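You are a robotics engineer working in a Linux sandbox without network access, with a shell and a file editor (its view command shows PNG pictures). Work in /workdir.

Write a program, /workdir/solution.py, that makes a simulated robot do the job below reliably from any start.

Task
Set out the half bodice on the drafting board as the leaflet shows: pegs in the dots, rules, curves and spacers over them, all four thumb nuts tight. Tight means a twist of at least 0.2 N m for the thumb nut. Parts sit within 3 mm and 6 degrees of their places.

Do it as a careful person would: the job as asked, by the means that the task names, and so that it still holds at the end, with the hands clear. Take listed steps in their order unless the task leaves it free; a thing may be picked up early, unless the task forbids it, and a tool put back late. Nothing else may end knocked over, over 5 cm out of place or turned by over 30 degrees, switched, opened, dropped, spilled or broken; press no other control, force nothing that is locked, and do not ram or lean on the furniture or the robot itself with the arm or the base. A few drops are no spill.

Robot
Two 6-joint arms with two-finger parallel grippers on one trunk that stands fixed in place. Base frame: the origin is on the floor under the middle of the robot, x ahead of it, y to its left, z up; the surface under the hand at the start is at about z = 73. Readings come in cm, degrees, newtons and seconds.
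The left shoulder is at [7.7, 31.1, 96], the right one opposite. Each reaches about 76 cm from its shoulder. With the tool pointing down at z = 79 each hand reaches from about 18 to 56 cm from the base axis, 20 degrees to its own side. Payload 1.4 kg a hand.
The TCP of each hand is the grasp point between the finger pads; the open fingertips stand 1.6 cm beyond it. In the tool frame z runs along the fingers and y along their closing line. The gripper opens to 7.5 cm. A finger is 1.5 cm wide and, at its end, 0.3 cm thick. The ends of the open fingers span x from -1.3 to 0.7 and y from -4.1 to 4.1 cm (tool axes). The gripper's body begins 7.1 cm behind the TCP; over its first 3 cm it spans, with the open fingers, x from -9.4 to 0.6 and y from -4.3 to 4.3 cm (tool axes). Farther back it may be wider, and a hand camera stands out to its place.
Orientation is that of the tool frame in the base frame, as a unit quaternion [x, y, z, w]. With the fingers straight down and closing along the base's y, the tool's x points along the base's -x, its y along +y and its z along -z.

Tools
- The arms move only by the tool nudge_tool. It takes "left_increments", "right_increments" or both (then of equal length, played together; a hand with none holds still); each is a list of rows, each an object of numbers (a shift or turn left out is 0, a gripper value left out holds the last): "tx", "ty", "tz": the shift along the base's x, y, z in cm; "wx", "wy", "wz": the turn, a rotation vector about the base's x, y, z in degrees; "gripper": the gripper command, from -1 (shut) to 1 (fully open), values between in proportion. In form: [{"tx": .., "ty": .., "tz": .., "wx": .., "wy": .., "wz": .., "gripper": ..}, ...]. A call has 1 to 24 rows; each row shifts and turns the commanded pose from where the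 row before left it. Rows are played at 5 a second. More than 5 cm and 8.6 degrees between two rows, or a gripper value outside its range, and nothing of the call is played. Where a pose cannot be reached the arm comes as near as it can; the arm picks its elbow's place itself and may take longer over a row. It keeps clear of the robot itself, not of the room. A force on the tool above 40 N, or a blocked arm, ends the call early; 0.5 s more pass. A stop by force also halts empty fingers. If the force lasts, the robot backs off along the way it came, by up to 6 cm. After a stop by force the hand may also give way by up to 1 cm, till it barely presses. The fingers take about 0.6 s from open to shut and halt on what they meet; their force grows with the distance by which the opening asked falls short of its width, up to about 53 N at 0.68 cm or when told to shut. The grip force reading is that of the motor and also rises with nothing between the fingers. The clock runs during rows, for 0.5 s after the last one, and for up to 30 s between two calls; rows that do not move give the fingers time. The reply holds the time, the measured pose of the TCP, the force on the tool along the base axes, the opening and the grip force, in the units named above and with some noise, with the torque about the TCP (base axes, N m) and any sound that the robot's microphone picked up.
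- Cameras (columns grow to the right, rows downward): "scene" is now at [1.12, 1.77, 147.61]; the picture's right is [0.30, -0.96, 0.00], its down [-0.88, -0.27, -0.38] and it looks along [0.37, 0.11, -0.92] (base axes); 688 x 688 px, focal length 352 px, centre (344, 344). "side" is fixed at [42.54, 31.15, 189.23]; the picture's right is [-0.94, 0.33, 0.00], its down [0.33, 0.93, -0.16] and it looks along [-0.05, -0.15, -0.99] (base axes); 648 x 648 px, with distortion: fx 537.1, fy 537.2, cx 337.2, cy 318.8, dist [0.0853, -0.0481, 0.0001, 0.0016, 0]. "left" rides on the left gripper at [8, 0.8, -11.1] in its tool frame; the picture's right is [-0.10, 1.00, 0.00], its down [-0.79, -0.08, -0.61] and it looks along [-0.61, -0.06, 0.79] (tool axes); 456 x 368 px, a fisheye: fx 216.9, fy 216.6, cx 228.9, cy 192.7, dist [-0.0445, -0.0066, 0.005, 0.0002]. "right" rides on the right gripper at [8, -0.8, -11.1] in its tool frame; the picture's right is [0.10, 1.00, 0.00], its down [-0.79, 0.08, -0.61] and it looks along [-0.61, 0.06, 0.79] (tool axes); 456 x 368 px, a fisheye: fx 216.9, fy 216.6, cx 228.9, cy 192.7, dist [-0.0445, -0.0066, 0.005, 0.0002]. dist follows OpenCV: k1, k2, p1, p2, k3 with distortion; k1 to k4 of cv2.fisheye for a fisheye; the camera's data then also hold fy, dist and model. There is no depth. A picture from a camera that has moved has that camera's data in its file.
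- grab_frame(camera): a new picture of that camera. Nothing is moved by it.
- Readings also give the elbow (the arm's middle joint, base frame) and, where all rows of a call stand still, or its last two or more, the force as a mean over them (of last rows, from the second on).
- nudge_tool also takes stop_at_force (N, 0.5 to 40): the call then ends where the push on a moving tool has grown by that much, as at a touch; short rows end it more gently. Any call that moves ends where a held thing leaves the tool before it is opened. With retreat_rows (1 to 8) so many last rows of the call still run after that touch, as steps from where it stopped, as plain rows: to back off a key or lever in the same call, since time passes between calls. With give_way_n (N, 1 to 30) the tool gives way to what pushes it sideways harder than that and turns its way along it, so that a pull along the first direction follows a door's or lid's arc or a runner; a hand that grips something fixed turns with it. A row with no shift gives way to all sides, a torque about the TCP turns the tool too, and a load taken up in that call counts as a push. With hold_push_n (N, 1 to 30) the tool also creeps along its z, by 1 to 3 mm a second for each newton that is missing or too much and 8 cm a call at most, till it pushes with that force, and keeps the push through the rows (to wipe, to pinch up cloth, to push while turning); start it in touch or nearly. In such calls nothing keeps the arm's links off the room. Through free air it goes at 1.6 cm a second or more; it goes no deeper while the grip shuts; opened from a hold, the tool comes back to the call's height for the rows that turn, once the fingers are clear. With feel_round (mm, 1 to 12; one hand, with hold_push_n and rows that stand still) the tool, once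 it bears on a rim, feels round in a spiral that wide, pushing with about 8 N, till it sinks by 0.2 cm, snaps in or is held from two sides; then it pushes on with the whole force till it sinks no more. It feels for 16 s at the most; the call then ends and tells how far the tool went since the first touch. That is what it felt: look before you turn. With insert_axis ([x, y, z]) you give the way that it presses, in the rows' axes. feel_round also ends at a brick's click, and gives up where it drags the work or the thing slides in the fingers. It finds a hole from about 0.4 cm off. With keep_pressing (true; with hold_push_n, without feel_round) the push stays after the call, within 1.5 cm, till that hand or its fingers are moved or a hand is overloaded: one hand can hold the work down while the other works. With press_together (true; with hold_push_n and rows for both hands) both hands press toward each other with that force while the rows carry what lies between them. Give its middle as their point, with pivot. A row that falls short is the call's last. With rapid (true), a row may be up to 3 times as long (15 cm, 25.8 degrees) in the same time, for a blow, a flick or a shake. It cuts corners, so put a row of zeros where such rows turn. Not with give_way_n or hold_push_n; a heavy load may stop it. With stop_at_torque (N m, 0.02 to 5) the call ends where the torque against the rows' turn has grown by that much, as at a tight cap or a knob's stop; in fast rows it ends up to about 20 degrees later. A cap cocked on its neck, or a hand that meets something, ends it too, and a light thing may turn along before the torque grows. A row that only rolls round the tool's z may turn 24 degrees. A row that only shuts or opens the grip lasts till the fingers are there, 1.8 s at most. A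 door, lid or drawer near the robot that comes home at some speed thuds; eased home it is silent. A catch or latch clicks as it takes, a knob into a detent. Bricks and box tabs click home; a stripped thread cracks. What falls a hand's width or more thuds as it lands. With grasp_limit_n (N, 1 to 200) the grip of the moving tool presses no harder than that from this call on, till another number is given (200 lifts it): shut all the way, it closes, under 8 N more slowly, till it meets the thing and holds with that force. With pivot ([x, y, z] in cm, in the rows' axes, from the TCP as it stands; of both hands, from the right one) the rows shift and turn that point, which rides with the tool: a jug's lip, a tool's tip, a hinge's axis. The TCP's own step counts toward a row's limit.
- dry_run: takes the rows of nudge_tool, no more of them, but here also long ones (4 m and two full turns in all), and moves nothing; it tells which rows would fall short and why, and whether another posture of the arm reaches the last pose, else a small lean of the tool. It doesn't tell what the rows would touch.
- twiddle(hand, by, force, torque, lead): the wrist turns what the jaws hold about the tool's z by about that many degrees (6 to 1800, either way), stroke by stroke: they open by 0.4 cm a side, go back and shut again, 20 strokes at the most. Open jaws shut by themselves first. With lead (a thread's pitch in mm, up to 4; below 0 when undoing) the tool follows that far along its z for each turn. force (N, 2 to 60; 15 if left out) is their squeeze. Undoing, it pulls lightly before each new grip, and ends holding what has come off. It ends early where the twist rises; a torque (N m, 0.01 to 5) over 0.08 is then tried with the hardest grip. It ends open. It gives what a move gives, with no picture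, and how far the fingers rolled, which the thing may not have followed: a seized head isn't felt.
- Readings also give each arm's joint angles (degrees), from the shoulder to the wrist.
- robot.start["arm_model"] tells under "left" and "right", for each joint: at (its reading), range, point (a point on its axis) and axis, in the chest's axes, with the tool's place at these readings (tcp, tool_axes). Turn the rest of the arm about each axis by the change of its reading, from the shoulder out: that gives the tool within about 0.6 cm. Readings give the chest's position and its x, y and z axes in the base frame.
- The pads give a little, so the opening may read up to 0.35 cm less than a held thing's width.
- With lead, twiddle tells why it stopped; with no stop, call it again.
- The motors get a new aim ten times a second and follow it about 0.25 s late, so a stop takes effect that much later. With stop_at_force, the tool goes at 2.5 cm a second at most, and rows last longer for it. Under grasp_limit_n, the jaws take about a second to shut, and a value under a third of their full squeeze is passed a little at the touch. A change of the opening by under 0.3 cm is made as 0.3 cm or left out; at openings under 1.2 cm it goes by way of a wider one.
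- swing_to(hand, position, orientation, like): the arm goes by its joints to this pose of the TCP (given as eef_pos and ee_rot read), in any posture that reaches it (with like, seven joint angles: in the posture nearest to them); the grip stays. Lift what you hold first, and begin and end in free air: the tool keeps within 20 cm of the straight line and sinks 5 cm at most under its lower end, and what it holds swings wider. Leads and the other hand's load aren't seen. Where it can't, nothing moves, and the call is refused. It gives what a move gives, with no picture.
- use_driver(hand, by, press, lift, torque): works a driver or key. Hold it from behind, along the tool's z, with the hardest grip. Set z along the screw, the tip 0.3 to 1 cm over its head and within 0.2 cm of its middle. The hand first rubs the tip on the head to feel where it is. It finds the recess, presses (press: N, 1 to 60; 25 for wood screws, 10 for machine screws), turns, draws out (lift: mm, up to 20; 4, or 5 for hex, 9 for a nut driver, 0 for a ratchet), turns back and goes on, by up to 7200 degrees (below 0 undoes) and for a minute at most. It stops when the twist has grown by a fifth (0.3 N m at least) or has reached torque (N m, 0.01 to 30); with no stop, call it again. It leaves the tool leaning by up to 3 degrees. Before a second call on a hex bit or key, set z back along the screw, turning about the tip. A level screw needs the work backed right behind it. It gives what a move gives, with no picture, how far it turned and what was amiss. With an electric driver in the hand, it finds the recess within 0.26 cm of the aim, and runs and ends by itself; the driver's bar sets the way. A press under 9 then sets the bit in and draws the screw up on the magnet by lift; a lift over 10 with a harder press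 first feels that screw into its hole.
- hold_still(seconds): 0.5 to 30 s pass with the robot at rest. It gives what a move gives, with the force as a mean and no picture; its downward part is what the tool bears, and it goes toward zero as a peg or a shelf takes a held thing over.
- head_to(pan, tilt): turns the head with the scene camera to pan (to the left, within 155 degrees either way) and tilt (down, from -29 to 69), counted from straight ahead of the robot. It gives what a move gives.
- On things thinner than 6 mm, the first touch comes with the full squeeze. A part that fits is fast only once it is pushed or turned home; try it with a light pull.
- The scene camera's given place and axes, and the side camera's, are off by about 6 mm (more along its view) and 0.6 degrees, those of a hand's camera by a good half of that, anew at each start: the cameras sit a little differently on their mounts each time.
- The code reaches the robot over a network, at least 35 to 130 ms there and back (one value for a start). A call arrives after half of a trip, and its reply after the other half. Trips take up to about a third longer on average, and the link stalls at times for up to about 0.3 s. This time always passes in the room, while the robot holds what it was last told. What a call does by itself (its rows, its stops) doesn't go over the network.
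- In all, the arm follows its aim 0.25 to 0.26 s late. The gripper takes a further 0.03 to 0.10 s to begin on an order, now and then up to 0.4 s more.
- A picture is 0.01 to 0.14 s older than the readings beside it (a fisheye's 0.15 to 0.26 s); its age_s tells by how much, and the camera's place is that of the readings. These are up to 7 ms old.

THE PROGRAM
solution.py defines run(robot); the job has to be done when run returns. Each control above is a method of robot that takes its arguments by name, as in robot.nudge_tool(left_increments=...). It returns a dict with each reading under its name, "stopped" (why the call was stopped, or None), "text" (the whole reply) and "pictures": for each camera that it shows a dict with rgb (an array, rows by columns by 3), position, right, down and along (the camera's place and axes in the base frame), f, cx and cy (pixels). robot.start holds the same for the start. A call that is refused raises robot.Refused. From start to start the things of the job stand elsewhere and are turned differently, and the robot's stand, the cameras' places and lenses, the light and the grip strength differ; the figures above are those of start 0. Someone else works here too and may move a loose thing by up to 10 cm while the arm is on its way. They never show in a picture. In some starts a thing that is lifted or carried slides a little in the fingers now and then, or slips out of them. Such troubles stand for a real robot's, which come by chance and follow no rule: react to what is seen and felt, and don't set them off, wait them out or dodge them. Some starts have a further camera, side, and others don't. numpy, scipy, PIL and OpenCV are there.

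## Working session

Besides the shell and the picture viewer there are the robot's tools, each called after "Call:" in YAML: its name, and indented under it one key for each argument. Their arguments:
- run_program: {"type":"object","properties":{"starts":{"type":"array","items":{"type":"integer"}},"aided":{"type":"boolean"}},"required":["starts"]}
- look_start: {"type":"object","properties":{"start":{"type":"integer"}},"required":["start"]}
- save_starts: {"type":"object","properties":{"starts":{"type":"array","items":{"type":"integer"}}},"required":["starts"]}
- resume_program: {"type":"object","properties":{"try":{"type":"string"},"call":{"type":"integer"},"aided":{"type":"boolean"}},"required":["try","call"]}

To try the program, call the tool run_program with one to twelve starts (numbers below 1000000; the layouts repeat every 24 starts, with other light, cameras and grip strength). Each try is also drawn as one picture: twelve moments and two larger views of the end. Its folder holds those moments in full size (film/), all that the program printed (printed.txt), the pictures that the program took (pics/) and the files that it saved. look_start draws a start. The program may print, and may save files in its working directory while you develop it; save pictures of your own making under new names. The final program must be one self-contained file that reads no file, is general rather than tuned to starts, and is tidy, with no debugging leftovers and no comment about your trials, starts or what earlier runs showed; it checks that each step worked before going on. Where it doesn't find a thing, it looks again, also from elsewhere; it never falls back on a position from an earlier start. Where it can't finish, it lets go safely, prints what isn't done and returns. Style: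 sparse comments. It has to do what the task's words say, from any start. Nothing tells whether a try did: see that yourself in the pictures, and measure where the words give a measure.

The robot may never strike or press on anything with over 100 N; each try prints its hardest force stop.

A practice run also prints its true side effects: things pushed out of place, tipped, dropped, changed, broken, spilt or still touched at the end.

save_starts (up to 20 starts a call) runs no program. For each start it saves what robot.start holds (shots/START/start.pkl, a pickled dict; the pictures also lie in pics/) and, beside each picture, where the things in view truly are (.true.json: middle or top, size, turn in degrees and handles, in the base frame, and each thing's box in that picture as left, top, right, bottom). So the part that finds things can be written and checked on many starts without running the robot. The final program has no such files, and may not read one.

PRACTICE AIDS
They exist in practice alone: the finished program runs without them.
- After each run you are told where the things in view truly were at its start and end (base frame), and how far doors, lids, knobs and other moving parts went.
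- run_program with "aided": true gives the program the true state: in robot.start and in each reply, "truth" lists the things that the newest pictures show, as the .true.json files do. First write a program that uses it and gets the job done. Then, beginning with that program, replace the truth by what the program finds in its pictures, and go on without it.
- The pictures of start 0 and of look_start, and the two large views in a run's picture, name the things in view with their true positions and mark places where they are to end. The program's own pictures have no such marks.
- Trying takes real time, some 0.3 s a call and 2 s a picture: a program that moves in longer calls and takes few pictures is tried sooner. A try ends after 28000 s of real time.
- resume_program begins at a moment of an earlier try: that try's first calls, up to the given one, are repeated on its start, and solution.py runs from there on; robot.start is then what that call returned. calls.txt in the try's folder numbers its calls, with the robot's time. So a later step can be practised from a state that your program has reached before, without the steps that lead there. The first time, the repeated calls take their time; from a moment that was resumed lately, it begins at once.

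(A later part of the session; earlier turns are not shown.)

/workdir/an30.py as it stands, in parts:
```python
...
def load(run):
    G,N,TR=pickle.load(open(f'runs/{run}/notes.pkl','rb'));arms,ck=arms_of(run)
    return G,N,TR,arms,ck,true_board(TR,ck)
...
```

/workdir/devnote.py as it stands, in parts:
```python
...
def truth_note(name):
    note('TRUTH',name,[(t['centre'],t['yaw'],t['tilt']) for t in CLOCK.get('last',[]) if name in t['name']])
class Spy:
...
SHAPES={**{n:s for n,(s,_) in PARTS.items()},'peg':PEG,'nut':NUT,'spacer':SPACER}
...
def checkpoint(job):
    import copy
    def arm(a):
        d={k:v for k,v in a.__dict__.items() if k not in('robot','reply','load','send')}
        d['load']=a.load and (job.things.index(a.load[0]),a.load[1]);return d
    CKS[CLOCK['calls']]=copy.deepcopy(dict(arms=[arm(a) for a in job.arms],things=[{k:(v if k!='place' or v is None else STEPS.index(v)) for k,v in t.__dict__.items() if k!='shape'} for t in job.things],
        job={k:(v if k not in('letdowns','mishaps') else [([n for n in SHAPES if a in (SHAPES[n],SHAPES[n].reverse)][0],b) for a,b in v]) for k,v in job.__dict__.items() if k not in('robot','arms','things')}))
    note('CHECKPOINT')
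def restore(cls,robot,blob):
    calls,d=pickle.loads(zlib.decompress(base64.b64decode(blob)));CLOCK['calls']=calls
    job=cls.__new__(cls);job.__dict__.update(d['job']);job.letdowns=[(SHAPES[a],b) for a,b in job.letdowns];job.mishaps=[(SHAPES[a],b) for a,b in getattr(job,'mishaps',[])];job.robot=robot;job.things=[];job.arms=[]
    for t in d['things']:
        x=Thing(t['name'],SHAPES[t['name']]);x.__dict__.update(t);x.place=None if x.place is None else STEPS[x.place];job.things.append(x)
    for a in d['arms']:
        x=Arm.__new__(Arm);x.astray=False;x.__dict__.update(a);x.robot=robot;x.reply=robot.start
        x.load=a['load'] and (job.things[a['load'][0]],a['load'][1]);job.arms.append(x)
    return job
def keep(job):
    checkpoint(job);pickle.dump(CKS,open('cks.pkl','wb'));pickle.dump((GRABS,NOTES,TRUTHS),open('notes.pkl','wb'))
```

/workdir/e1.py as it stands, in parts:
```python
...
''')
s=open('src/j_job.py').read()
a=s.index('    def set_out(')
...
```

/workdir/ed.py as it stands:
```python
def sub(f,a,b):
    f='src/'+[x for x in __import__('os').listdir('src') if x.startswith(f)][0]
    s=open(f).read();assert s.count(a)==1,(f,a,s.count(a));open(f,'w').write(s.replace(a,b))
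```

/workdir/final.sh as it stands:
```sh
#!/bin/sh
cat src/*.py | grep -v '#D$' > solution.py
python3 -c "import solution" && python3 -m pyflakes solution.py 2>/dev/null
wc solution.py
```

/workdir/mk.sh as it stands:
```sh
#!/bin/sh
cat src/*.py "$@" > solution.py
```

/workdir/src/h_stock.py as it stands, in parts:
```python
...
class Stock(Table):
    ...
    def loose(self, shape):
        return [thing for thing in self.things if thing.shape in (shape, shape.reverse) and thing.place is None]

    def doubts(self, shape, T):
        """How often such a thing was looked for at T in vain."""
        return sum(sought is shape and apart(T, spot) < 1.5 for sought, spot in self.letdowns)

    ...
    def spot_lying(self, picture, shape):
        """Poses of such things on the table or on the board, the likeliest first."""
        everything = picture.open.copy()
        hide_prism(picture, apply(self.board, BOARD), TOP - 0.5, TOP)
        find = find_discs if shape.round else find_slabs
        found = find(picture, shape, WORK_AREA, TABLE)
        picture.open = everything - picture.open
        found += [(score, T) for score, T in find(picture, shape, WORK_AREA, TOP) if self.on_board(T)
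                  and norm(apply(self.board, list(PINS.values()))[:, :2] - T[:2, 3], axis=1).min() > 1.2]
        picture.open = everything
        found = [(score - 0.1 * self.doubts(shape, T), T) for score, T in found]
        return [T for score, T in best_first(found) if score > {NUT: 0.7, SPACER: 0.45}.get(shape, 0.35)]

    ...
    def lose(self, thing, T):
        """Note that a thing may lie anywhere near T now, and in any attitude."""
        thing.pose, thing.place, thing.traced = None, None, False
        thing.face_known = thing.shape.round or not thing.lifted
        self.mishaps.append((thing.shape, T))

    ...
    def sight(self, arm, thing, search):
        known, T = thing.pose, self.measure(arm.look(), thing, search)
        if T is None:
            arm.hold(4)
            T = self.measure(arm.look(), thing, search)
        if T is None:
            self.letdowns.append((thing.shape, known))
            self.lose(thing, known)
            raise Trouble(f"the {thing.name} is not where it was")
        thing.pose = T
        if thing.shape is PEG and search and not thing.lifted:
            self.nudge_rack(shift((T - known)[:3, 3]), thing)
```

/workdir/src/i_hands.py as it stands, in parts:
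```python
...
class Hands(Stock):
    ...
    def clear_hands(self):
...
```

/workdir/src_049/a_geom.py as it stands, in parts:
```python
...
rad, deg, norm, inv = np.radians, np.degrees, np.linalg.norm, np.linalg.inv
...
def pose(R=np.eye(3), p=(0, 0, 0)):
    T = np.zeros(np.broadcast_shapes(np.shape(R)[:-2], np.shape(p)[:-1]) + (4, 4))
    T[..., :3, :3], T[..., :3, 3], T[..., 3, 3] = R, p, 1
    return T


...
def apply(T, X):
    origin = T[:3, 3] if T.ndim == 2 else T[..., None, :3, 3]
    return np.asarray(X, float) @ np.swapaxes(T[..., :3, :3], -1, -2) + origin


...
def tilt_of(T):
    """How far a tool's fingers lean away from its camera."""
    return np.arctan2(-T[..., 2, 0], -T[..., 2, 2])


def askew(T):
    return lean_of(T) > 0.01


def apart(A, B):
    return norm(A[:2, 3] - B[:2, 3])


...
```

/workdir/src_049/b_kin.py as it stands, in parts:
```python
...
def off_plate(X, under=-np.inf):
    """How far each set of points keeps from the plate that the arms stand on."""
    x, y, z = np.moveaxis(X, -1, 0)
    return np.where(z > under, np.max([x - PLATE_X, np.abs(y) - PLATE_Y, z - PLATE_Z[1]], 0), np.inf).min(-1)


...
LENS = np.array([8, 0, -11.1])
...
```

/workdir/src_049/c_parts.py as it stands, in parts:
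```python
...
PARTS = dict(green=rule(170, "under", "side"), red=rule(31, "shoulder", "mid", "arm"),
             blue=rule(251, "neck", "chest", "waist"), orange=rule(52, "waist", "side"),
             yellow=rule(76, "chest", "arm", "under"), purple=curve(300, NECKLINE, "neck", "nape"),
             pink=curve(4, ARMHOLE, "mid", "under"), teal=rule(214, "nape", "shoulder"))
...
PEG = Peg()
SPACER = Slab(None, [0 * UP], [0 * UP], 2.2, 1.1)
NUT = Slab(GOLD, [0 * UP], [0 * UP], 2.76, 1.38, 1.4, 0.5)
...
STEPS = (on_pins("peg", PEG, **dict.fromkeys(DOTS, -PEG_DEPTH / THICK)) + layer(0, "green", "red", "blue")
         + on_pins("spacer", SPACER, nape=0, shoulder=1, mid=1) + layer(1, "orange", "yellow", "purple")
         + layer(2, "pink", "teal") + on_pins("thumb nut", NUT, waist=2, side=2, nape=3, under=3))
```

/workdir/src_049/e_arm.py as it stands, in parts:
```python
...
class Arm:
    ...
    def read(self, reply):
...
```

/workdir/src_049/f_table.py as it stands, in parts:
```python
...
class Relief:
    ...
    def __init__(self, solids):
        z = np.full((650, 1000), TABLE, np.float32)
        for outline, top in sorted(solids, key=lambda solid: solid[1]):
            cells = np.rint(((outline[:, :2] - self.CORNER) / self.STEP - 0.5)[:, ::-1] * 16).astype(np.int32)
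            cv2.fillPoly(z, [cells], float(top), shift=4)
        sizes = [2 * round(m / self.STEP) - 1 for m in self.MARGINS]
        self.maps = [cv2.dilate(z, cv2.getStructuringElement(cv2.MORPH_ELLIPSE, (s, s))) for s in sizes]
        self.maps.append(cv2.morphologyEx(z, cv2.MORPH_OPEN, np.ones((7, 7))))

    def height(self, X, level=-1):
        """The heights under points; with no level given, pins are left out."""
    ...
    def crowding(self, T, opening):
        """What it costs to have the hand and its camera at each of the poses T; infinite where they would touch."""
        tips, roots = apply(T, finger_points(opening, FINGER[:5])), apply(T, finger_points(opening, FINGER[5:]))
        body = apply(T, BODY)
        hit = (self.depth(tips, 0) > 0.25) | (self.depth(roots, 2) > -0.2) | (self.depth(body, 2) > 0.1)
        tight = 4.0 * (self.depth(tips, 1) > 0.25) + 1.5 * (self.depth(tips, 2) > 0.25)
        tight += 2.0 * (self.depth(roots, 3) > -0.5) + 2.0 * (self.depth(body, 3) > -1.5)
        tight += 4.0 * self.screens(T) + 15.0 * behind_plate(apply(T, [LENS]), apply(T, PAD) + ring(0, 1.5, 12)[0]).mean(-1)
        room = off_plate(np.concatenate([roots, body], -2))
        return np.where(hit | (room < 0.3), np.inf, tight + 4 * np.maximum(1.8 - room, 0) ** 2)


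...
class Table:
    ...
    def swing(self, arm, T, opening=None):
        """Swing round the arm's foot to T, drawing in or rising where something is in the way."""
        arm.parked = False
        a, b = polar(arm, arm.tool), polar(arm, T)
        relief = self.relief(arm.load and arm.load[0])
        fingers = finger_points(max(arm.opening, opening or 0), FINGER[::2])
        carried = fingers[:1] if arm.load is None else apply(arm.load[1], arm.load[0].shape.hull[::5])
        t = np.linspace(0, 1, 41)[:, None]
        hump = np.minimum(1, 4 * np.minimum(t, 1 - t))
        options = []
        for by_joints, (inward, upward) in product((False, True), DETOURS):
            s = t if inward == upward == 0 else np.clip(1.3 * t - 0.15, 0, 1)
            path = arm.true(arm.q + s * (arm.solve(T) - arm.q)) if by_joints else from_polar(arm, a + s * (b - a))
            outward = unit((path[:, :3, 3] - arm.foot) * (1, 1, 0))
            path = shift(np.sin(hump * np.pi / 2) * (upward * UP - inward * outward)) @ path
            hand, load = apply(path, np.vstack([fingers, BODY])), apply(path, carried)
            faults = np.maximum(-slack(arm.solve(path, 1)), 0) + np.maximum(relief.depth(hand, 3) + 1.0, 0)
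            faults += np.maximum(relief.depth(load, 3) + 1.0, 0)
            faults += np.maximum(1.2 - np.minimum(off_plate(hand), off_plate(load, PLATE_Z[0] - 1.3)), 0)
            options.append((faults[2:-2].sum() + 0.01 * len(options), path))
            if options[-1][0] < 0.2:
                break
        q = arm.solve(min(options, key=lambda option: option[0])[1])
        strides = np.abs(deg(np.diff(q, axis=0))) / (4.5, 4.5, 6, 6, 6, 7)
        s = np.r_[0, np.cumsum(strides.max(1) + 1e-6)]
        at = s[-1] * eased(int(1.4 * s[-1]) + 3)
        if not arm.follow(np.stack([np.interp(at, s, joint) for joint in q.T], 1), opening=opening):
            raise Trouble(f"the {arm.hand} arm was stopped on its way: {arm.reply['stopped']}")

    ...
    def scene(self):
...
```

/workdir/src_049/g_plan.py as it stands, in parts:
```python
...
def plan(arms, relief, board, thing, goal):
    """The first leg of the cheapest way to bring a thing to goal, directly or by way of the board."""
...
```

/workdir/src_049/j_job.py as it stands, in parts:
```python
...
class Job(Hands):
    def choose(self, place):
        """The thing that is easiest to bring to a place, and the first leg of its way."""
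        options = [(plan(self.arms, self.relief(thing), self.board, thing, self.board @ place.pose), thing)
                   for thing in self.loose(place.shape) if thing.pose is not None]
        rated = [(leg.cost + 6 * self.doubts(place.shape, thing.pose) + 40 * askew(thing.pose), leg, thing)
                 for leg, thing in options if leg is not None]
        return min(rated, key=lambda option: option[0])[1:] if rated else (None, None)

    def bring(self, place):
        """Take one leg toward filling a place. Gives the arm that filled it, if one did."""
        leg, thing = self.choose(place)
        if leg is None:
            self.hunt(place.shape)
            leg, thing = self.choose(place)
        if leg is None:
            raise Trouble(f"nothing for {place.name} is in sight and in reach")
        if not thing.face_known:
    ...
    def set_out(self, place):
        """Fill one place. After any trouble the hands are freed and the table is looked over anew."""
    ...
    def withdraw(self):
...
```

```bash
cd /workdir; grep -n "^LENS\|^PAD" src/*.py; python3 - <<'E'
from ed import sub
sub('h','''        """How often such a thing was looked for at T in vain."""
        return sum(sought is shape and apart(T, spot) < 1.5 for sought, spot in self.letdowns)''','''        """The camera's places from which such a thing was looked for at T in vain."""
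        return [eye for sought, spot, eye in self.letdowns if sought is shape and apart(T, spot) < 1.5]''')
sub('h','score - 0.1 * self.doubts(shape, T)','score - 0.1 * len(self.doubts(shape, T))')
sub('h','self.letdowns.append((thing.shape, known))','self.letdowns.append((thing.shape, known, apply(arm.tool, LENS)))')
sub('f','''        self.maps.append(cv2.morphologyEx(z, cv2.MORPH_OPEN, np.ones((7, 7))))
''','''        self.maps.append(cv2.morphologyEx(z, cv2.MORPH_OPEN, np.ones((7, 7))))
        self.blind_spots = []
''')
sub('f','''        room = off_plate(np.concatenate([roots, body], -2))
''','''        for eye in self.blind_spots:
            tight += 6.0 * np.exp(-(norm((apply(T, [LENS]) - eye)[..., 0, :2], axis=-1) / 7) ** 2)
        room = off_plate(np.concatenate([roots, body], -2))
''')
s=open('src/j_job.py').read()
i=s.index('        options = [(plan(');j=s.index('    def bring')
s=s[:i]+'''        options = []
        for thing in self.loose(place.shape):
            if thing.pose is not None:
                relief = self.relief(thing)
                relief.blind_spots = self.doubts(thing.shape, thing.pose)
                leg = plan(self.arms, relief, self.board, thing, self.board @ place.pose)
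                if leg is not None:
                    options.append((leg.cost + 6 * len(relief.blind_spots) + 40 * askew(thing.pose), leg, thing))
        return min(options, key=lambda option: option[0])[1:] if options else (None, None)

'''+s[j:]
open('src/j_job.py','w').write(s)
s=open('devnote.py').read()
s=s.replace("[([n for n in SHAPES if a in (SHAPES[n],SHAPES[n].reverse)][0],b) for a,b in v]","[([n for n in SHAPES if a in (SHAPES[n],SHAPES[n].reverse)][0],*b) for a,*b in v]").replace("job.letdowns=[(SHAPES[a],b) for a,b in job.letdowns]","job.letdowns=[(SHAPES[a],*b) for a,*b in job.letdowns if len(b)==2]")
open('devnote.py','w').write(s)
E
cat ck.py exp25.py main.py; sed -n 1,60p src/a_geom.py | grep -n "def apply" -A6
```

```text
src/b_kin.py:11:PAD = np.array([[0.0, 0.0, 1.2]])
src/b_kin.py:92:LENS = np.array([8, 0, -11.1])
import sys,pickle,zlib,base64
run,c=sys.argv[1],int(sys.argv[2]);d=pickle.load(open(f'runs/{run}/cks.pkl','rb'))[c]
open('blob.py','w').write('BLOB=%r\n'%base64.b64encode(zlib.compress(pickle.dumps((c,d)))).decode())
# lay a part face down, forget it, and let the job recover
def flip(j,place):
    front=place.shape;thing=j.loose(front)[0]
    front.face_down,front.reverse.face_down=True,False
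    try:
        for _ in range(4):
            if thing.shape is front: j.bring(place)
    finally: front.face_down,front.reverse.face_down=False,True
    note('FLIPPED',thing.name,thing.shape is not front);truth_note(thing.name)
    thing.shape=front
    return thing
def run(robot):
    robot=Spy(robot);j=restore(Job,robot,BLOB)
    try:
        for name,off in (('pink',0),('teal',25)):
            place=[p for p in STEPS if name in p.name][0]
            thing=flip(j,place);j.lose(thing,shift((0,-off*np.sign(thing.pose[1,3]-10),0))@thing.pose);j.set_out(place)
        j.withdraw();j.scene();note('DONE')
    except Exception: note('EXC',traceback.format_exc())
    keep(j)
WALL=11000;TROUBLES=12
class Enough(Exception): pass
_ck=checkpoint;_note=note;NT=[0]
def note(tag,*a):
    _note(tag,*a);NT[0]+=tag=='TROUBLE'
def checkpoint(job):
    _ck(job)
    if not NT[1:] and (time.time()-W0>WALL or NT[0]>=TROUBLES): NT.append(1);raise Enough()
def run(robot):
    robot=Spy(robot)
    j=restore(Job,robot,BLOB) if 'BLOB' in globals() else Job(robot)
    try:
        if j.board is None: j.survey();checkpoint(j)
        if not any(t.lifted for t in j.things): j.take_stock()
        for place in STEPS[sum(t.place is not None and (t.shape is not NUT or t.tight) for t in j.things):]: j.set_out(place)
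        j.withdraw();j.scene();note('DONE')
    except Exception: note('EXC',traceback.format_exc())
    import resource;note('cpu',time.process_time(),'MB',resource.getrusage(0).ru_maxrss/1024)
    NT.append(1);keep(j)
```

```bash
cd /workdir; cat > an84.py <<'E'
from dev import *
import zlib,base64
def note(*a): pass
import dev;dev.note=note
src=open('devnote.py').read()
SHAPES={**{n:s for n,(s,_) in PARTS.items()},'peg':PEG,'nut':NUT,'spacer':SPACER};CLOCK={}
exec(src[src.index('def restore'):src.index('def keep')])
for run in sys.argv[1:]:
    C=pickle.load(open(f'runs/{run}/cks.pkl','rb'));done=set()
    for c,d in C.items():
        j=restore(Job,types.SimpleNamespace(start={}),base64.b64encode(zlib.compress(pickle.dumps((c,d)))))
        n=sum(t.place is not None for t in j.things)
        if n in done or n>=len(STEPS) or not any(t.pose is not None for t in j.loose(STEPS[n].shape)): continue
        done.add(n);place=STEPS[n];s=''
        if n in(0,1,2,3,8,9,16,17,18): continue
        for k in range(4):
            leg,t=j.choose(place)
            if leg is None: s+=' None';break
            eye=apply(leg.start@leg.grip,LENS);j.letdowns.append((t.shape,t.pose,eye))
            s+=' | %s %s %.0f t%.0f %s'%(leg.arm.hand[0],leg.kind,leg.cost,deg(tilt_of(leg.start@leg.grip)),(eye-t.pose[:3,3])[:2].round())
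        print(run,place.name[4:14],s,flush=True)
E
python3 an84.py 044_start102 044_start99 044_start104
```

```text
044_start102 peg at the  | l seat 2 t20 [-11.   2.] | l seat 5 t-10 [ 1. -6.] | l seat 5 t20 [-6. 10.] | l seat 6 t28 [-10.  -8.]
044_start102 green part  | r seat 1 t-0 [-8. -1.] | r seat 7 t-0 [-6. -1.] | l seat 9 t-10 [4. 0.] | r seat 12 t10 [-12.  -1.]
044_start102 red part  | l seat 2 t10 [-11.   1.] | l seat 7 t10 [-7.  1.] | l seat 10 t20 [-17.   1.] | l drag 26 t32 [ -4. -12.]
044_start102 blue part  | l seat 3 t10 [-9. -0.] | l seat 7 t10 [-14.  -0.] | l seat 12 t10 [-7. -0.] | l drag 26 t25 [  0. -12.]
044_start102 spacer at   | l seat 12 t42 [-14.   0.] | l drag 24 t31 [-6. 12.] | r drag 25 t37 [ -4. -13.] | l drag 26 t31 [-11.  -8.]
044_start102 orange par  | l seat 3 t10 [-12.   3.] | l seat 8 t10 [-10.   3.] | l relay 12 t-10 [ 3. -1.] | l drag 24 t25 [ -7. -10.]
044_start102 yellow par  | l seat 1 t-0 [-8. -0.] | l seat 6 t10 [-13.  -0.] | l seat 8 t-0 [-3. -0.] | l drag 25 t15 [ 5. -9.]
044_start102 purple par  | r relay 9 t-0 [-4. -6.] | r relay 9 t-0 [1. 7.] | r relay 13 t10 [ -2. -13.] | r relay 15 t-0 [-5. -2.]
044_start102 pink part  | r seat 3 t10 [ 1. 12.] | r seat 8 t20 [-2.  9.] | r relay 9 t0 [-1. -7.] | r seat 12 t10 [ 4. 13.]
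044_start102 teal part  | r relay 7 t10 [ -4. -10.] | r relay 11 t-0 [2. 5.] | r relay 13 t10 [-3. -9.] | r drag 23 t25 [-12.   1.]
044_start102 thumb nut   | r relay 49 t48 [ -9. -11.] | r relay 54 t48 [ -5. -14.] | r relay 54 t42 [-14.   0.] | l relay 57 t42 [-12.   7.]
044_start99 peg at the  | l seat 2 t0 [4. 7.] | l seat 2 t0 [-1. -8.] | l seat 2 t10 [-10.   0.] | l seat 4 t10 [-5.  9.]
044_start99 green part  | r seat 5 t10 [-12.   0.] | r relay 11 t-0 [-5.  0.] | r relay 15 t28 [-16.   0.] | l drag 24 t40 [-2. 14.]
044_start99 red part  | l seat 2 t-0 [-6. -0.] | l seat 5 t10 [-13.  -0.] | l seat 9 t-20 [-0. -0.] | l drag 25 t25 [ -1. -12.]
044_start99 blue part  | l seat 1 t-0 [-7. -0.] | l seat 6 t10 [-14.  -0.] | l seat 9 t-0 [-4. -0.] | l drag 26 t15 [  1. -10.]
044_start99 spacer at   | r seat 4 t28 [-11.  -6.] | r seat 5 t28 [-12.   4.] | r seat 5 t28 [ -2. -12.] | l seat 9 t28 [-6. 11.]
044_start99 orange par  | l seat 1 t10 [-10.  -0.] | l seat 7 t10 [-7. -0.] | l seat 11 t10 [-13.  -1.] | l drag 24 t14 [ -0. -10.]
044_start99 yellow par  | l seat 1 t-0 [-8.  0.] | l seat 6 t10 [-12.   0.] | l seat 8 t-10 [-2.  0.] | l drag 24 t25 [ -0. -12.]
044_start99 purple par  | r relay 11 t-20 [-1. -1.] | r relay 16 t-20 [-4.  2.] | l drag 27 t40 [ 0. 13.] | r drag 27 t40 [ -2. -15.]
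044_start99 pink part  | r seat 1 t10 [-9.  5.] | r seat 7 t10 [-9.  6.] | r seat 12 t-0 [-7.  9.] | r seat 14 t20 [-8.  1.]
044_start99 teal part  | r relay 6 t0 [-7. -3.] | r relay 11 t20 [-13.  -6.] | r relay 13 t-10 [-3. -1.] | l drag 24 t14 [ 1. 12.]
044_start99 thumb nut   | r relay 20 t48 [-14.  -2.] | r relay 26 t48 [-13.  -5.] | r relay 32 t54 [-11.  -9.] | r relay 33 t51 [-14.  -0.]
044_start104 peg at the  | l seat 10 t42 [-14.   0.] | l seat 16 t42 [-14.   0.] | l seat 21 t48 [-12.  -7.] | l seat 22 t51 [-11.   9.]
044_start104 green part  | l seat 9 t-0 [-5.  1.] | l seat 15 t-0 [-5.  1.] | l drag 26 t25 [ 4. 11.] | r drag 26 t14 [  2. -10.]
044_start104 red part  | l seat 3 t-0 [-11.   0.] | l seat 8 t10 [-7.  0.] | l seat 11 t20 [-17.   1.] | l drag 26 t23 [ -2. -12.]
044_start104 blue part  | l seat 1 t-0 [-7.  0.] | l seat 6 t10 [-14.   0.] | l seat 8 t-10 [-2.  0.] | l drag 26 t25 [ -0. -12.]
044_start104 spacer at   | l seat 10 t-20 [1. 3.] | l seat 12 t35 [-13.  -0.] | l drag 22 t32 [-7. 11.] | r drag 23 t37 [ -2. -14.]
044_start104 orange par  | l seat 1 t-0 [-9.  0.] | l seat 7 t10 [-11.   0.] | l seat 9 t-0 [-3.  0.] | l drag 23 t32 [ -3. -13.]
044_start104 yellow par  | l seat 1 t-0 [-9.  2.] | l seat 7 t-0 [-9.  2.] | l seat 13 t10 [-11.   3.] | l drag 24 t23 [ -3. -11.]
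044_start104 purple par  | r relay 8 t-0 [-4. -4.] | r relay 14 t-20 [ 1. -1.] | l drag 24 t50 [-4. 13.] | r drag 25 t23 [ -4. -12.]
044_start104 pink part  | r seat 3 t20 [-10.   2.] | r seat 9 t20 [-10.   1.] | r relay 15 t20 [-11.  10.] | r seat 16 t20 [-10.   1.]
044_start104 teal part  | r relay 7 t-0 [-3.  7.] | r relay 7 t0 [ 3. -7.] | r relay 12 t10 [-5. 11.] | r relay 13 t10 [  5. -11.]
044_start104 thumb nut   | r relay 25 t48 [-13.  -5.] | r relay 30 t48 [-14.  -2.] | r relay 35 t48 [-12.  -7.] | r relay 37 t54 [-14.   3.]
```

```bash
cd /workdir; python3 - <<'E'
from ed import sub
sub('f','tight += 6.0 * np.exp(-(norm((apply(T, [LENS]) - eye)[..., 0, :2], axis=-1) / 7) ** 2)','tight += np.interp(norm((apply(T, [LENS]) - eye)[..., 0, :2], axis=-1), (4, 8), (7, 0))')
E
python3 an84.py 044_start102 044_start99 044_start104 | cut -c9-
```

```text
t102 peg at the  | l seat 2 t20 [-11.   2.] | l seat 3 t20 [-7.  9.] | l seat 4 t20 [-10.  -6.] | l seat 5 t-10 [ 1. -6.]
t102 green part  | r seat 1 t-0 [-8. -1.] | r seat 7 t-10 [-1. -0.] | r seat 8 t-0 [-9. -1.] | r drag 24 t10 [-4. -9.]
t102 red part  | l seat 2 t10 [-11.   1.] | l seat 9 t10 [-11.   1.] | l seat 10 t20 [-18.   1.] | l drag 23 t23 [-9. -8.]
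t102 blue part  | l seat 3 t10 [-9. -0.] | l seat 7 t20 [-17.  -0.] | l seat 10 t10 [-9. -0.] | l drag 22 t10 [-6. -8.]
t102 spacer at   | l seat 12 t42 [-14.   0.] | l drag 23 t31 [-9. 10.] | l drag 24 t31 [-11.  -8.] | r drag 25 t37 [ -4. -13.]
t102 orange par  | l seat 3 t10 [-12.   3.] | l seat 10 t10 [-12.   3.] | l relay 10 t-0 [-4.  1.] | l relay 12 t-10 [ 3. -1.]
t102 yellow par  | l seat 1 t-0 [-8. -0.] | l seat 5 t20 [-16.  -0.] | l seat 8 t-0 [-1. -0.] | l drag 21 t14 [  2. -10.]
t102 purple par  | r relay 9 t-0 [-4. -6.] | r relay 9 t-0 [1. 7.] | r relay 11 t10 [ -1. -14.] | r relay 14 t-0 [-5. -0.]
t102 pink part  | r seat 3 t10 [ 1. 12.] | r relay 9 t0 [-1. -7.] | r seat 9 t20 [-3.  7.] | r seat 11 t10 [ 2. 13.]
t102 teal part  | r relay 7 t10 [ -4. -10.] | r relay 11 t-0 [2. 5.] | r relay 14 t10 [ -4. -10.] | r drag 21 t15 [-10.  -2.]
t102 thumb nut   | r relay 49 t48 [ -9. -11.] | r relay 54 t42 [-14.   0.] | r relay 54 t48 [ -3. -14.] | l relay 55 t42 [-12.   7.]
t99 peg at the  | l seat 2 t0 [4. 7.] | l seat 2 t0 [-1. -8.] | l seat 2 t10 [-10.   0.] | l seat 2 t10 [-5.  9.]
t99 green part  | r seat 5 t10 [-12.   0.] | r relay 10 t-0 [-4.  0.] | r relay 15 t10 [-12.   0.] | r drag 23 t14 [-7. -7.]
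t99 red part  | l seat 2 t-0 [-6. -0.] | l seat 4 t10 [-14.  -0.] | l seat 9 t-0 [-6. -0.] | l drag 21 t15 [-6. -8.]
t99 blue part  | l seat 1 t-0 [-7. -0.] | l seat 4 t20 [-15.  -0.] | l seat 8 t-0 [-7. -0.] | l seat 11 t20 [-15.  -0.]
t99 spacer at   | r seat 4 t28 [-11.  -6.] | r seat 4 t28 [-12.   2.] | r seat 4 t28 [ -4. -12.] | l seat 7 t28 [-8. 10.]
t99 orange par  | l seat 1 t10 [-10.  -0.] | l seat 8 t10 [-10.  -0.] | l relay 13 t28 [-18.  -1.] | l drag 21 t15 [-6. -9.]
t99 yellow par  | l seat 1 t-0 [-8.  0.] | l seat 6 t-10 [-0.  0.] | l seat 8 t-0 [-8.  0.] | l relay 11 t28 [-17.   0.]
t99 purple par  | r relay 11 t-20 [-1. -1.] | l drag 25 t40 [ 0. 13.] | r drag 27 t40 [ -2. -15.] | l drag 32 t47 [ 0. 14.]
t99 pink part  | r seat 1 t10 [-9.  5.] | r seat 8 t10 [-9.  5.] | r relay 12 t28 [-10.  13.] | r relay 14 t-0 [-4. -0.]
t99 teal part  | r relay 6 t0 [-7. -3.] | r relay 10 t28 [-14.  -6.] | r relay 14 t-20 [-2. -1.] | r drag 21 t10 [-9.  5.]
t99 thumb nut   | r relay 20 t48 [-14.  -2.] | r relay 27 t54 [-11.  -9.] | r relay 28 t48 [-14.  -2.] | r relay 35 t54 [-11.  -9.]
t104 peg at the  | l seat 10 t42 [-14.   0.] | l seat 17 t42 [-14.   0.] | l seat 20 t48 [-12.  -7.] | l seat 20 t51 [-11.   9.]
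t104 green part  | l seat 9 t-0 [-5.  1.] | l seat 16 t-0 [-5.  1.] | l drag 25 t25 [-2. 12.] | r drag 25 t4 [-4. -8.]
t104 red part  | l seat 3 t-0 [-11.   0.] | l seat 10 t-0 [-11.   0.] | l seat 11 t20 [-19.   1.] | l drag 23 t25 [-8. -9.]
t104 blue part  | l seat 1 t-0 [-7.  0.] | l seat 5 t20 [-15.   0.] | l seat 8 t-20 [ 0. -0.] | l seat 9 t-0 [-7.  0.]
t104 spacer at   | l seat 10 t-20 [1. 3.] | l seat 11 t35 [-13.  -0.] | l drag 21 t17 [-5. 10.] | l drag 22 t7 [-7. -7.]
t104 orange par  | l seat 1 t-0 [-9.  0.] | l seat 8 t-0 [-9.  0.] | l seat 10 t-0 [-1.  0.] | l relay 11 t28 [-17.   0.]
t104 yellow par  | l seat 1 t-0 [-9.  2.] | l seat 8 t-0 [-9.  2.] | l relay 12 t35 [-17.   4.] | l drag 22 t15 [-8. -7.]
t104 purple par  | r relay 8 t-0 [-4. -4.] | r relay 14 t-20 [ 2. -1.] | l drag 22 t50 [-4. 13.] | r drag 23 t15 [ -0. -11.]
t104 pink part  | r seat 3 t20 [-10.   2.] | r seat 10 t20 [-10.   2.] | r relay 12 t20 [-11.  10.] | r relay 14 t-0 [-3. -1.]
t104 teal part  | r relay 7 t-0 [-3.  7.] | r relay 7 t0 [ 3. -7.] | l relay 11 t28 [-7. 15.] | r relay 12 t-20 [-0.  1.]
t104 thumb nut   | r relay 25 t48 [-13.  -5.] | r relay 32 t54 [-14.   3.] | r relay 33 t48 [-13.  -5.] | r relay 40 t54 [-10. -11.]
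```

```bash
cd /workdir; grep -n "PLAN the green" -B3 runs/044_start102/notes.txt | cut -c1-150; cat > exp26.py <<'E'
# lay parts face down, forget them, and let the job recover
def flip(j,place):
    front=place.shape;thing=j.loose(front)[0]
    front.face_down,front.reverse.face_down=True,False
    try:
        for _ in range(5):
            if thing.shape is front:
                try: j.bring(place)
                except Trouble as t: note('FLIPTROUBLE',t);j.clear_hands()
    finally: front.face_down,front.reverse.face_down=False,True
    note('FLIPPED',thing.name,thing.shape is not front);truth_note(thing.name)
    thing.shape=front
    return thing
def run(robot):
    robot=Spy(robot);j=restore(Job,robot,BLOB)
    try:
        for place in STEPS[sum(t.place is not None for t in j.things):14]:
            if any(n in place.name for n in ('green','blue','yellow','purple')):
                thing=flip(j,place);j.lose(thing,thing.pose)
            j.set_out(place)
        j.withdraw();j.scene();note('DONE')
    except Exception: note('EXC',traceback.format_exc())
    keep(j)
E
```

```text
134-c350 t579 w363 confirm #350 peg 0.92 23 True [ 0.46  0.25 -0.75] [-0.12 -0.1   0.  ]
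135-c350 t579 w363 TRUTH peg [([30.8, 20.8, 76.0], 39.0, 0), ([49.8, 10.5, 76.0], 60.0, 0), ([49.9, 25.7, 76.0], 79.0, 0), ([30.9, 31.0, 76.0], 138.0,
136-c350 t579 w363 CHECKPOINT
137:c350 t579 w363 PLAN the green part right seat 0.63 tilt -0.00 0.00 0.00 0.00 [ 22.  37. 114.  29.  -2.  15.] [ 61.  44.  93.  43.  -2. -38.]
```

```bash
cd /workdir; python3 ck.py 044_start102 350 && ./mk.sh devnote.py blob.py exp26.py && python3 -c "import ast;ast.parse(open('solution.py').read())"
```

```text
(no output)
```

Call:
resume_program:
  try: "044_start102"
  call: 350
  aided: true

```text
start 102: the program ran to its end; ended at 2163 s after 859 calls; force stops 0; side effects: none; picture: runs/050_start102/film.png
truly, at the start (base frame, cm): drafting board middle [37.7, 13.1, 75.9], turned -90.0 degrees; brass peg middle [58.2, 33.6, 75.8], turned 85.0 degrees; brass peg middle [57.9, 29.6, 75.8], turned 85.0 degrees; brass peg middle [57.6, 25.6, 75.8], turned 85.0 degrees; brass peg middle [57.3, 21.6, 75.8], turned 85.0 degrees; brass peg middle [57.0, 17.6, 75.8], turned 85.0 degrees; blue centre line rule middle [46.0, 40.5, 73.4], turned 1.0 degrees; red armhole line rule middle [45.8, 51.3, 73.4], turned -4.0 degrees; green side seam rule middle [33.9, -17.4, 73.4], turned 6.0 degrees; yellow chest line rule middle [34.7, 46.1, 73.4], turned -179.0 degrees; orange waist line rule middle [39.1, 59.4, 73.4], turned -15.0 degrees; purple neckline curve middle [29.3, -31.0, 73.4], turned -165.0 degrees; teal shoulder rule middle [53.9, -19.9, 73.4], turned -110.0 degrees; pink armhole curve middle [43.4, -38.2, 73.4], turned 113.0 degrees; black spacer middle [63.1, 8.4, 73.4], turned -83.0 degrees; black spacer middle [55.8, 12.3, 73.4], turned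 -14.0 degrees
truly, at the end (base frame, cm): drafting board middle [37.7, 13.1, 75.9], turned -90.0 degrees; brass peg middle [30.8, 20.7, 76.0], turned 45.0 degrees; brass peg middle [49.8, 10.5, 76.0], turned 60.0 degrees; brass peg middle [49.8, 25.7, 76.0], turned 74.0 degrees; brass peg middle [30.9, 30.9, 76.0], turned 135.0 degrees; brass peg middle [30.8, 10.6, 76.0], turned 74.0 degrees; blue centre line rule middle [49.8, 9.2, 75.6], turned -90.0 degrees; red armhole line rule middle [30.9, 20.7, 75.6], turned -90.0 degrees; green side seam rule middle [26.9, 1.9, 75.6], turned 98.0 degrees; yellow chest line rule middle [37.8, 10.6, 76.4], turned 179.0 degrees; orange waist line rule middle [38.8, -7.2, 76.4], turned 0.0 degrees; purple neckline curve middle [45.4, 29.5, 76.6], turned -91.0 degrees; teal shoulder rule middle [53.9, -19.9, 73.4], turned -110.0 degrees; pink armhole curve middle [43.4, -38.2, 73.4], turned 113.0 degrees; black spacer middle [30.9, 20.7, 76.4], turned -142.0 degrees; black spacer middle [41.1, 33.5, 75.6], turned 11.0 degrees
Trying again for the green part: the green is not where it was.
Trying again for the blue part: the blue slipped out of the fingers.
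Trying again for the orange part: the orange slipped out of the fingers.
```

```bash
cd /workdir; ./final.sh; grep -E "PLAN|FLIP|TROUBLE|lettering|faces|FOUND|meeting|taken|offered|EXC|DONE|SOUND|confirm|STOP" runs/050_start102/notes.txt | cut -c1-190
```

```text
  2401  15330 118810 solution.py
c350 t0 w337 PLAN the green part right turn 2.36 tilt -20.00 -20.00 0.00 0.00 [19. 54. 89. 57. -6. 12.] [ 44.  30. 129.   9. -18. 128.]
c364 t609 w353 meeting 31.82 7.26 0.30 48.00 [44.79  5.31 93.47] [ 35.  22. 128. -47. -32. -40.] [-14.  16. 106.  31.  37. -85.] [ -5.  18. 101.  41.  41. -75.]
c371 t629 w366 offered #371 green 0.85 131 [ 1.61 -0.67 -1.51] [-0.44 -1.46 -0.22]
c374 t632 w368 offered #374 green 0.79 122 [-1.36 -0.47  0.07] [-0.96  0.5   0.02]
c377 t637 w372 taken 2.52 [-1.6, 0.8, -0.4]
c391 t670 w395 FLIPPED green True
c401 t692 w406 lettering [2.18 3.1  2.23]
c401 t692 w407 FOUND green [47.    5.57 75.6 ] 75.20 lean 0.00 yaw 157.11
c401 t692 w407 PLAN the green part left turn 0.96 tilt 48.00 48.00 0.00 0.00 [-30.  40. 118. -22.   0.   2.] [-38.  28. 137.  -9.  40.  52.]
c408 t703 w413 TROUBLE the green is not where it was
c420 t728 w427 lettering [2.15 2.81 1.17]
c420 t728 w427 FOUND green [46.99  5.6  75.6 ] 75.20 lean 0.00 yaw 157.04
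c423 t739 w436 PLAN the green part right turn 5.30 tilt -20.00 -20.00 0.00 0.00 [ 51.  71.  46.  60.  18. -99.] [ 48.  27. 136.   1. -13. 148.]
c438 t767 w455 meeting 31.36 7.81 0.14 48.00 [38.75  6.59 91.18] [ 41.  16. 127. -27. -23. -17.] [-12.  43.  93.  52.  46. -74.] [ -4.  48.  85.  64.  45. -63.]
c445 t786 w469 offered #445 green 0.98 97 [-4.67 -0.81 -1.12] [ 0.47 -1.47 -0.38]
c448 t789 w472 offered #448 green 0.85 88 [ 1.58 -0.32  0.48] [ 0.17  0.41 -0.07]
c451 t795 w476 taken 2.52 [4.8, 0.3, 0.3]
c476 t850 w512 lettering [27.07 30.78 28.42]
c476 t850 w513 FOUND green [44.21  0.81 75.6 ] 75.20 lean 0.00 yaw 135.05
c476 t850 w513 PLAN the green part left seat 1.11 tilt 10.00 10.00 0.00 0.00 [-37.  60.  62.  51.  -0.   2.] [-52.  34. 112.  30.   5.  32.]
c517 t912 w565 confirm #517 green 0.84 130 True [-1.15  0.52  0.56] [-0.22  0.17 -0.12]
c517 t912 w565 PLAN the red part left seat 2.21 tilt 10.00 10.00 0.00 0.00 [26. 55. 78. 42.  5. 32.] [-20.  21. 133.  26.   9.  72.]
c547 t956 w598 confirm #547 red 0.93 166 True [ 0.06  0.31 -0.65] [-0.14  0.21 -0.16]
c547 t956 w598 PLAN the blue part left turn 1.21 tilt 48.00 48.00 0.00 0.00 [ 17.  38. 132. -33.  12.  13.] [-14.  55.  81.  33.  46.  71.]
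c559 t975 w611 meeting 30.70 4.34 0.74 -20.00 [46.97 -7.39 92.64] [-26.  46.  79.  21.  43. -92.] [ 16.  21. 136. -44. -37. -51.] [  7.  14. 144. -42. -45. -56.]
c566 t997 w625 offered #566 blue 0.89 156 [ 0.97  1.6  -0.96] [-0.24  0.89  0.57]
c569 t1000 w627 offered #569 blue 0.93 150 [0.57 0.04 0.97] [ 0.29  0.6  -0.22]
c572 t1005 w631 taken 2.52 [-0.5, -0.1, 0.3]
c588 t1040 w659 FLIPPED blue True
c598 t1060 w669 lettering [ 9.4  10.63  8.5 ]
c598 t1060 w671 FOUND blue [34.38 -4.06 75.6 ] 75.20 lean 0.00 yaw -112.96
c598 t1060 w671 PLAN the blue part left seat 2.97 tilt 10.00 10.00 0.00 4.00 [-51.  53.  76.  50.   8.  63.] [-28.  60.  63.  53.   7.  64.]
c618 t1102 w697 STOP stopped in row 6 (left hand): the held thing left the tool; the commanded pose is now the measured one
c618 t1102 w697 TROUBLE the blue slipped out of the fingers
c631 t1126 w711 lettering [10.04  1.82]
c631 t1126 w712 FOUND blue [35.01 -1.3  75.6 ] 75.20 lean 0.00 yaw 67.21
c634 t1139 w722 PLAN the blue part left seat 2.95 tilt 0.00 0.00 0.00 0.00 [-50.  53.  78.  53.  -0.  64.] [ -21.   60.   64.   60.   -0. -109.]
c638 t1154 w729 PLAN the blue part left seat 2.96 tilt 10.00 10.00 0.00 4.00 [-51.  51.  79.  49.   8.  63.] [-28.  60.  63.  53.   7.  64.]
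c719 t1264 w829 confirm #719 blue 0.96 184 True [ 0.11  0.27 -2.08] [-0.04 -0.11  0.1 ]
c719 t1264 w830 PLAN the spacer at the nape point left seat 3.11 tilt 20.00 20.00 0.00 0.00 [-19.  66.  56.  41.  -0.   2.] [  5.  30. 121.  14.  -2.  -3.]
c750 t1311 w877 confirm #750 spacer 0.57 24 True [-0.22  1.1  -0.72] [-0.26 -0.09 -0.  ]
c750 t1311 w877 PLAN the spacer at the shoulder point left seat 6.17 tilt 28.00 28.00 0.00 0.00 [-27.  69.  52.  34.   1.   4.] [ -6.  11. 148.   8. -23. -50.]
c778 t1352 w918 confirm #778 spacer 0.54 36 True [-1.78  0.35 -0.3 ] [-0.19 -0.04  0.  ]
c778 t1352 w919 PLAN the spacer at the mid point left seat 12.06 tilt 42.00 42.00 0.00 0.00 [-23.  70.  56.  18. -16. -16.] [ -5.  12. 155. -11.  33.  48.]
c809 t1398 w964 confirm #809 spacer 0.66 44 True [ 2.41  2.08 -0.69] [-0.4   0.29 -0.  ]
c809 t1398 w964 PLAN the orange part left seat 2.62 tilt 10.00 10.00 0.00 0.00 [41. 52. 85. 42.  8. 57.] [-48.  60.  60.  57.  -8. -46.]
c822 t1418 w975 STOP stopped in row 7 (left hand): the held thing left the tool; the commanded pose is now the measured one
c822 t1418 w975 TROUBLE the orange slipped out of the fingers
c835 t1442 w987 lettering [16.91 16.76 14.98]
c835 t1442 w988 FOUND orange [39.08 60.17 73.4 ] 73.00 lean 0.00 yaw 75.19
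c837 t1450 w994 PLAN the orange part left seat 2.63 tilt 10.00 10.00 0.00 0.00 [42. 52. 84. 43.  8. 58.] [-48.  60.  60.  57.  -8. -46.]
c903 t1555 w1101 confirm #903 orange 0.95 167 True [-0.55  0.01 -0.64] [ 0.13 -0.05 -0.04]
c903 t1555 w1101 PLAN the yellow part left turn 1.90 tilt 48.00 48.00 0.00 0.00 [ 36.  30. 151. -39.  25.  27.] [-39.  27. 139. -23. -28. -27.]
c910 t1569 w1108 PLAN the yellow part left turn 1.65 tilt 48.00 48.00 0.00 0.00 [ 34.  33. 145. -36.  23.  25.] [-39.  27. 139. -23. -28. -27.]
c913 t1571 w1110 PLAN the yellow part left turn 1.86 tilt 48.00 48.00 0.00 0.00 [ 37.  31. 149. -38.  25.  27.] [-39.  27. 139. -23. -28. -27.]
c924 t1585 w1121 meeting 29.60 3.01 2.22 -20.00 [47.56 11.3  89.11] [ -5.  37.  97.  25.  45. -65.] [ 45.  32. 121. -55. -11. -42.] [ 42.  26. 136. -62. -15. -42.]
c931 t1607 w1135 offered #931 yellow 0.95 190 [ 1.56 -1.15 -1.41] [0.55 0.39 0.02]
c934 t1610 w1137 offered #934 yellow 0.96 175 [-0.35 -0.93  0.57] [ 0.36 -0.01 -0.08]
c937 t1615 w1141 taken 2.52 [-0.9, -1.4, -0.8]
c955 t1652 w1173 FLIPPED yellow True
c967 t1682 w1189 lettering [2.92 2.22 1.36]
c967 t1682 w1190 FOUND yellow [39.6  13.34 75.6 ] 75.20 lean 0.00 yaw -158.12
c967 t1682 w1190 PLAN the yellow part right turn 2.84 tilt 48.00 48.00 0.00 0.00 [ 43.  61.  68.  29. -46. -61.] [  44.   83.   25.  111.  -33. -147.]
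c985 t1720 w1227 meeting 28.83 3.01 0.75 -20.00 [ 39.14 -11.92  89.65] [  6.  16. 120.  27. -36.  76.] [-46.  27. 130. -56.  22.  28.] [-40.  22. 143. -64.  28.  29.]
c992 t1744 w1243 offered #992 yellow 0.86 172 [-2.83  3.33 -1.57] [-1.37 -0.07  0.09]
c995 t1747 w1246 offered #995 yellow 0.85 153 [-0.07 -2.96 -1.41] [ 1.36  0.14 -0.09]
c1000 t1756 w1253 taken 2.52 [-1.9, 1.0, -0.2]
c1026 t1812 w1298 lettering [22.17 23.99 21.37]
c1026 t1812 w1300 FOUND yellow [37.11 28.4  75.6 ] 75.20 lean 0.00 yaw 22.22
c1026 t1812 w1300 PLAN the yellow part left seat 2.21 tilt 0.00 0.00 0.00 0.00 [   5.   27.  126.   31.   -0. -105.] [-27.  47.  87.  50.  -0. -25.]
c1055 t1857 w1379 confirm #1055 yellow 0.95 163 True [-1.2   1.69 -1.18] [ 0.04  0.05 -0.45]
c1055 t1857 w1379 PLAN the purple part right turn 3.06 tilt -20.00 -20.00 0.00 0.00 [ 20.  35. 129.  32.  12. -41.] [ 65.  81.  25.  80.  17. -71.]
c1069 t1886 w1396 meeting 30.21 6.40 0.81 48.00 [39.55  6.71 87.6 ] [ 38.  23. 124. -29. -28.   2.] [-11.  46.  92.  53.  47. -66.] [ -3.  53.  80.  66.  46. -55.]
c1076 t1905 w1410 offered #1076 purple 0.86 103 [ 0.28 -3.22 -1.67] [-0.78 -0.45 -1.09]
c1079 t1908 w1413 offered #1079 purple 0.83 100 [ 0.72 -0.27  0.28] [ 0.36  0.06 -0.04]
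c1082 t1914 w1417 taken 2.37 [-2.7, -0.6, -1.0]
c1097 t1947 w1451 FLIPPED purple True
c1107 t1969 w1463 faces [184, 278]
c1107 t1969 w1464 FOUND purple [39.85 25.58 75.6 ] 75.20 lean 0.00 yaw 89.35
c1107 t1969 w1464 PLAN the purple part left turn 2.74 tilt 48.00 48.00 0.00 0.00 [-17.  25. 144. -24. -33. -33.] [  2.  83.  25. 121.  19. 163.]
c1121 t1991 w1489 meeting 28.09 3.32 0.91 -20.00 [43.48  7.81 86.58] [-10.  45.  90.  46.  43. -71.] [ 34.  28. 118. -31. -36.  -0.] [ 29.  20. 130. -34. -40.  -3.]
c1128 t2011 w1501 offered #1128 purple 0.93 112 [-0.08  0.3  -0.81] [-1.55  0.41 -2.67]
c1131 t2014 w1504 offered #1131 purple 0.94 113 [0.35 0.17 0.18] [ 0.01 -0.84 -0.14]
c1134 t2019 w1507 taken 2.44 [-0.4, -0.2, -0.1]
c1160 t2073 w1554 faces [351, 219]
c1160 t2073 w1555 FOUND purple [34.69  0.78 75.6 ] 75.20 lean 0.00 yaw -89.10
c1160 t2073 w1555 PLAN the purple part left seat 1.49 tilt 0.00 0.00 0.00 0.00 [-45.  56.  72.  56.  -0.  -8.] [-7. 48. 85. 51. -0. 31.]
c1205 t2153 w1668 confirm #1205 purple 0.93 87 True [ 1.22 -0.39 -1.6 ] [ 1.16  0.06 -1.05]
c1209 t2163 w1673 DONE
```

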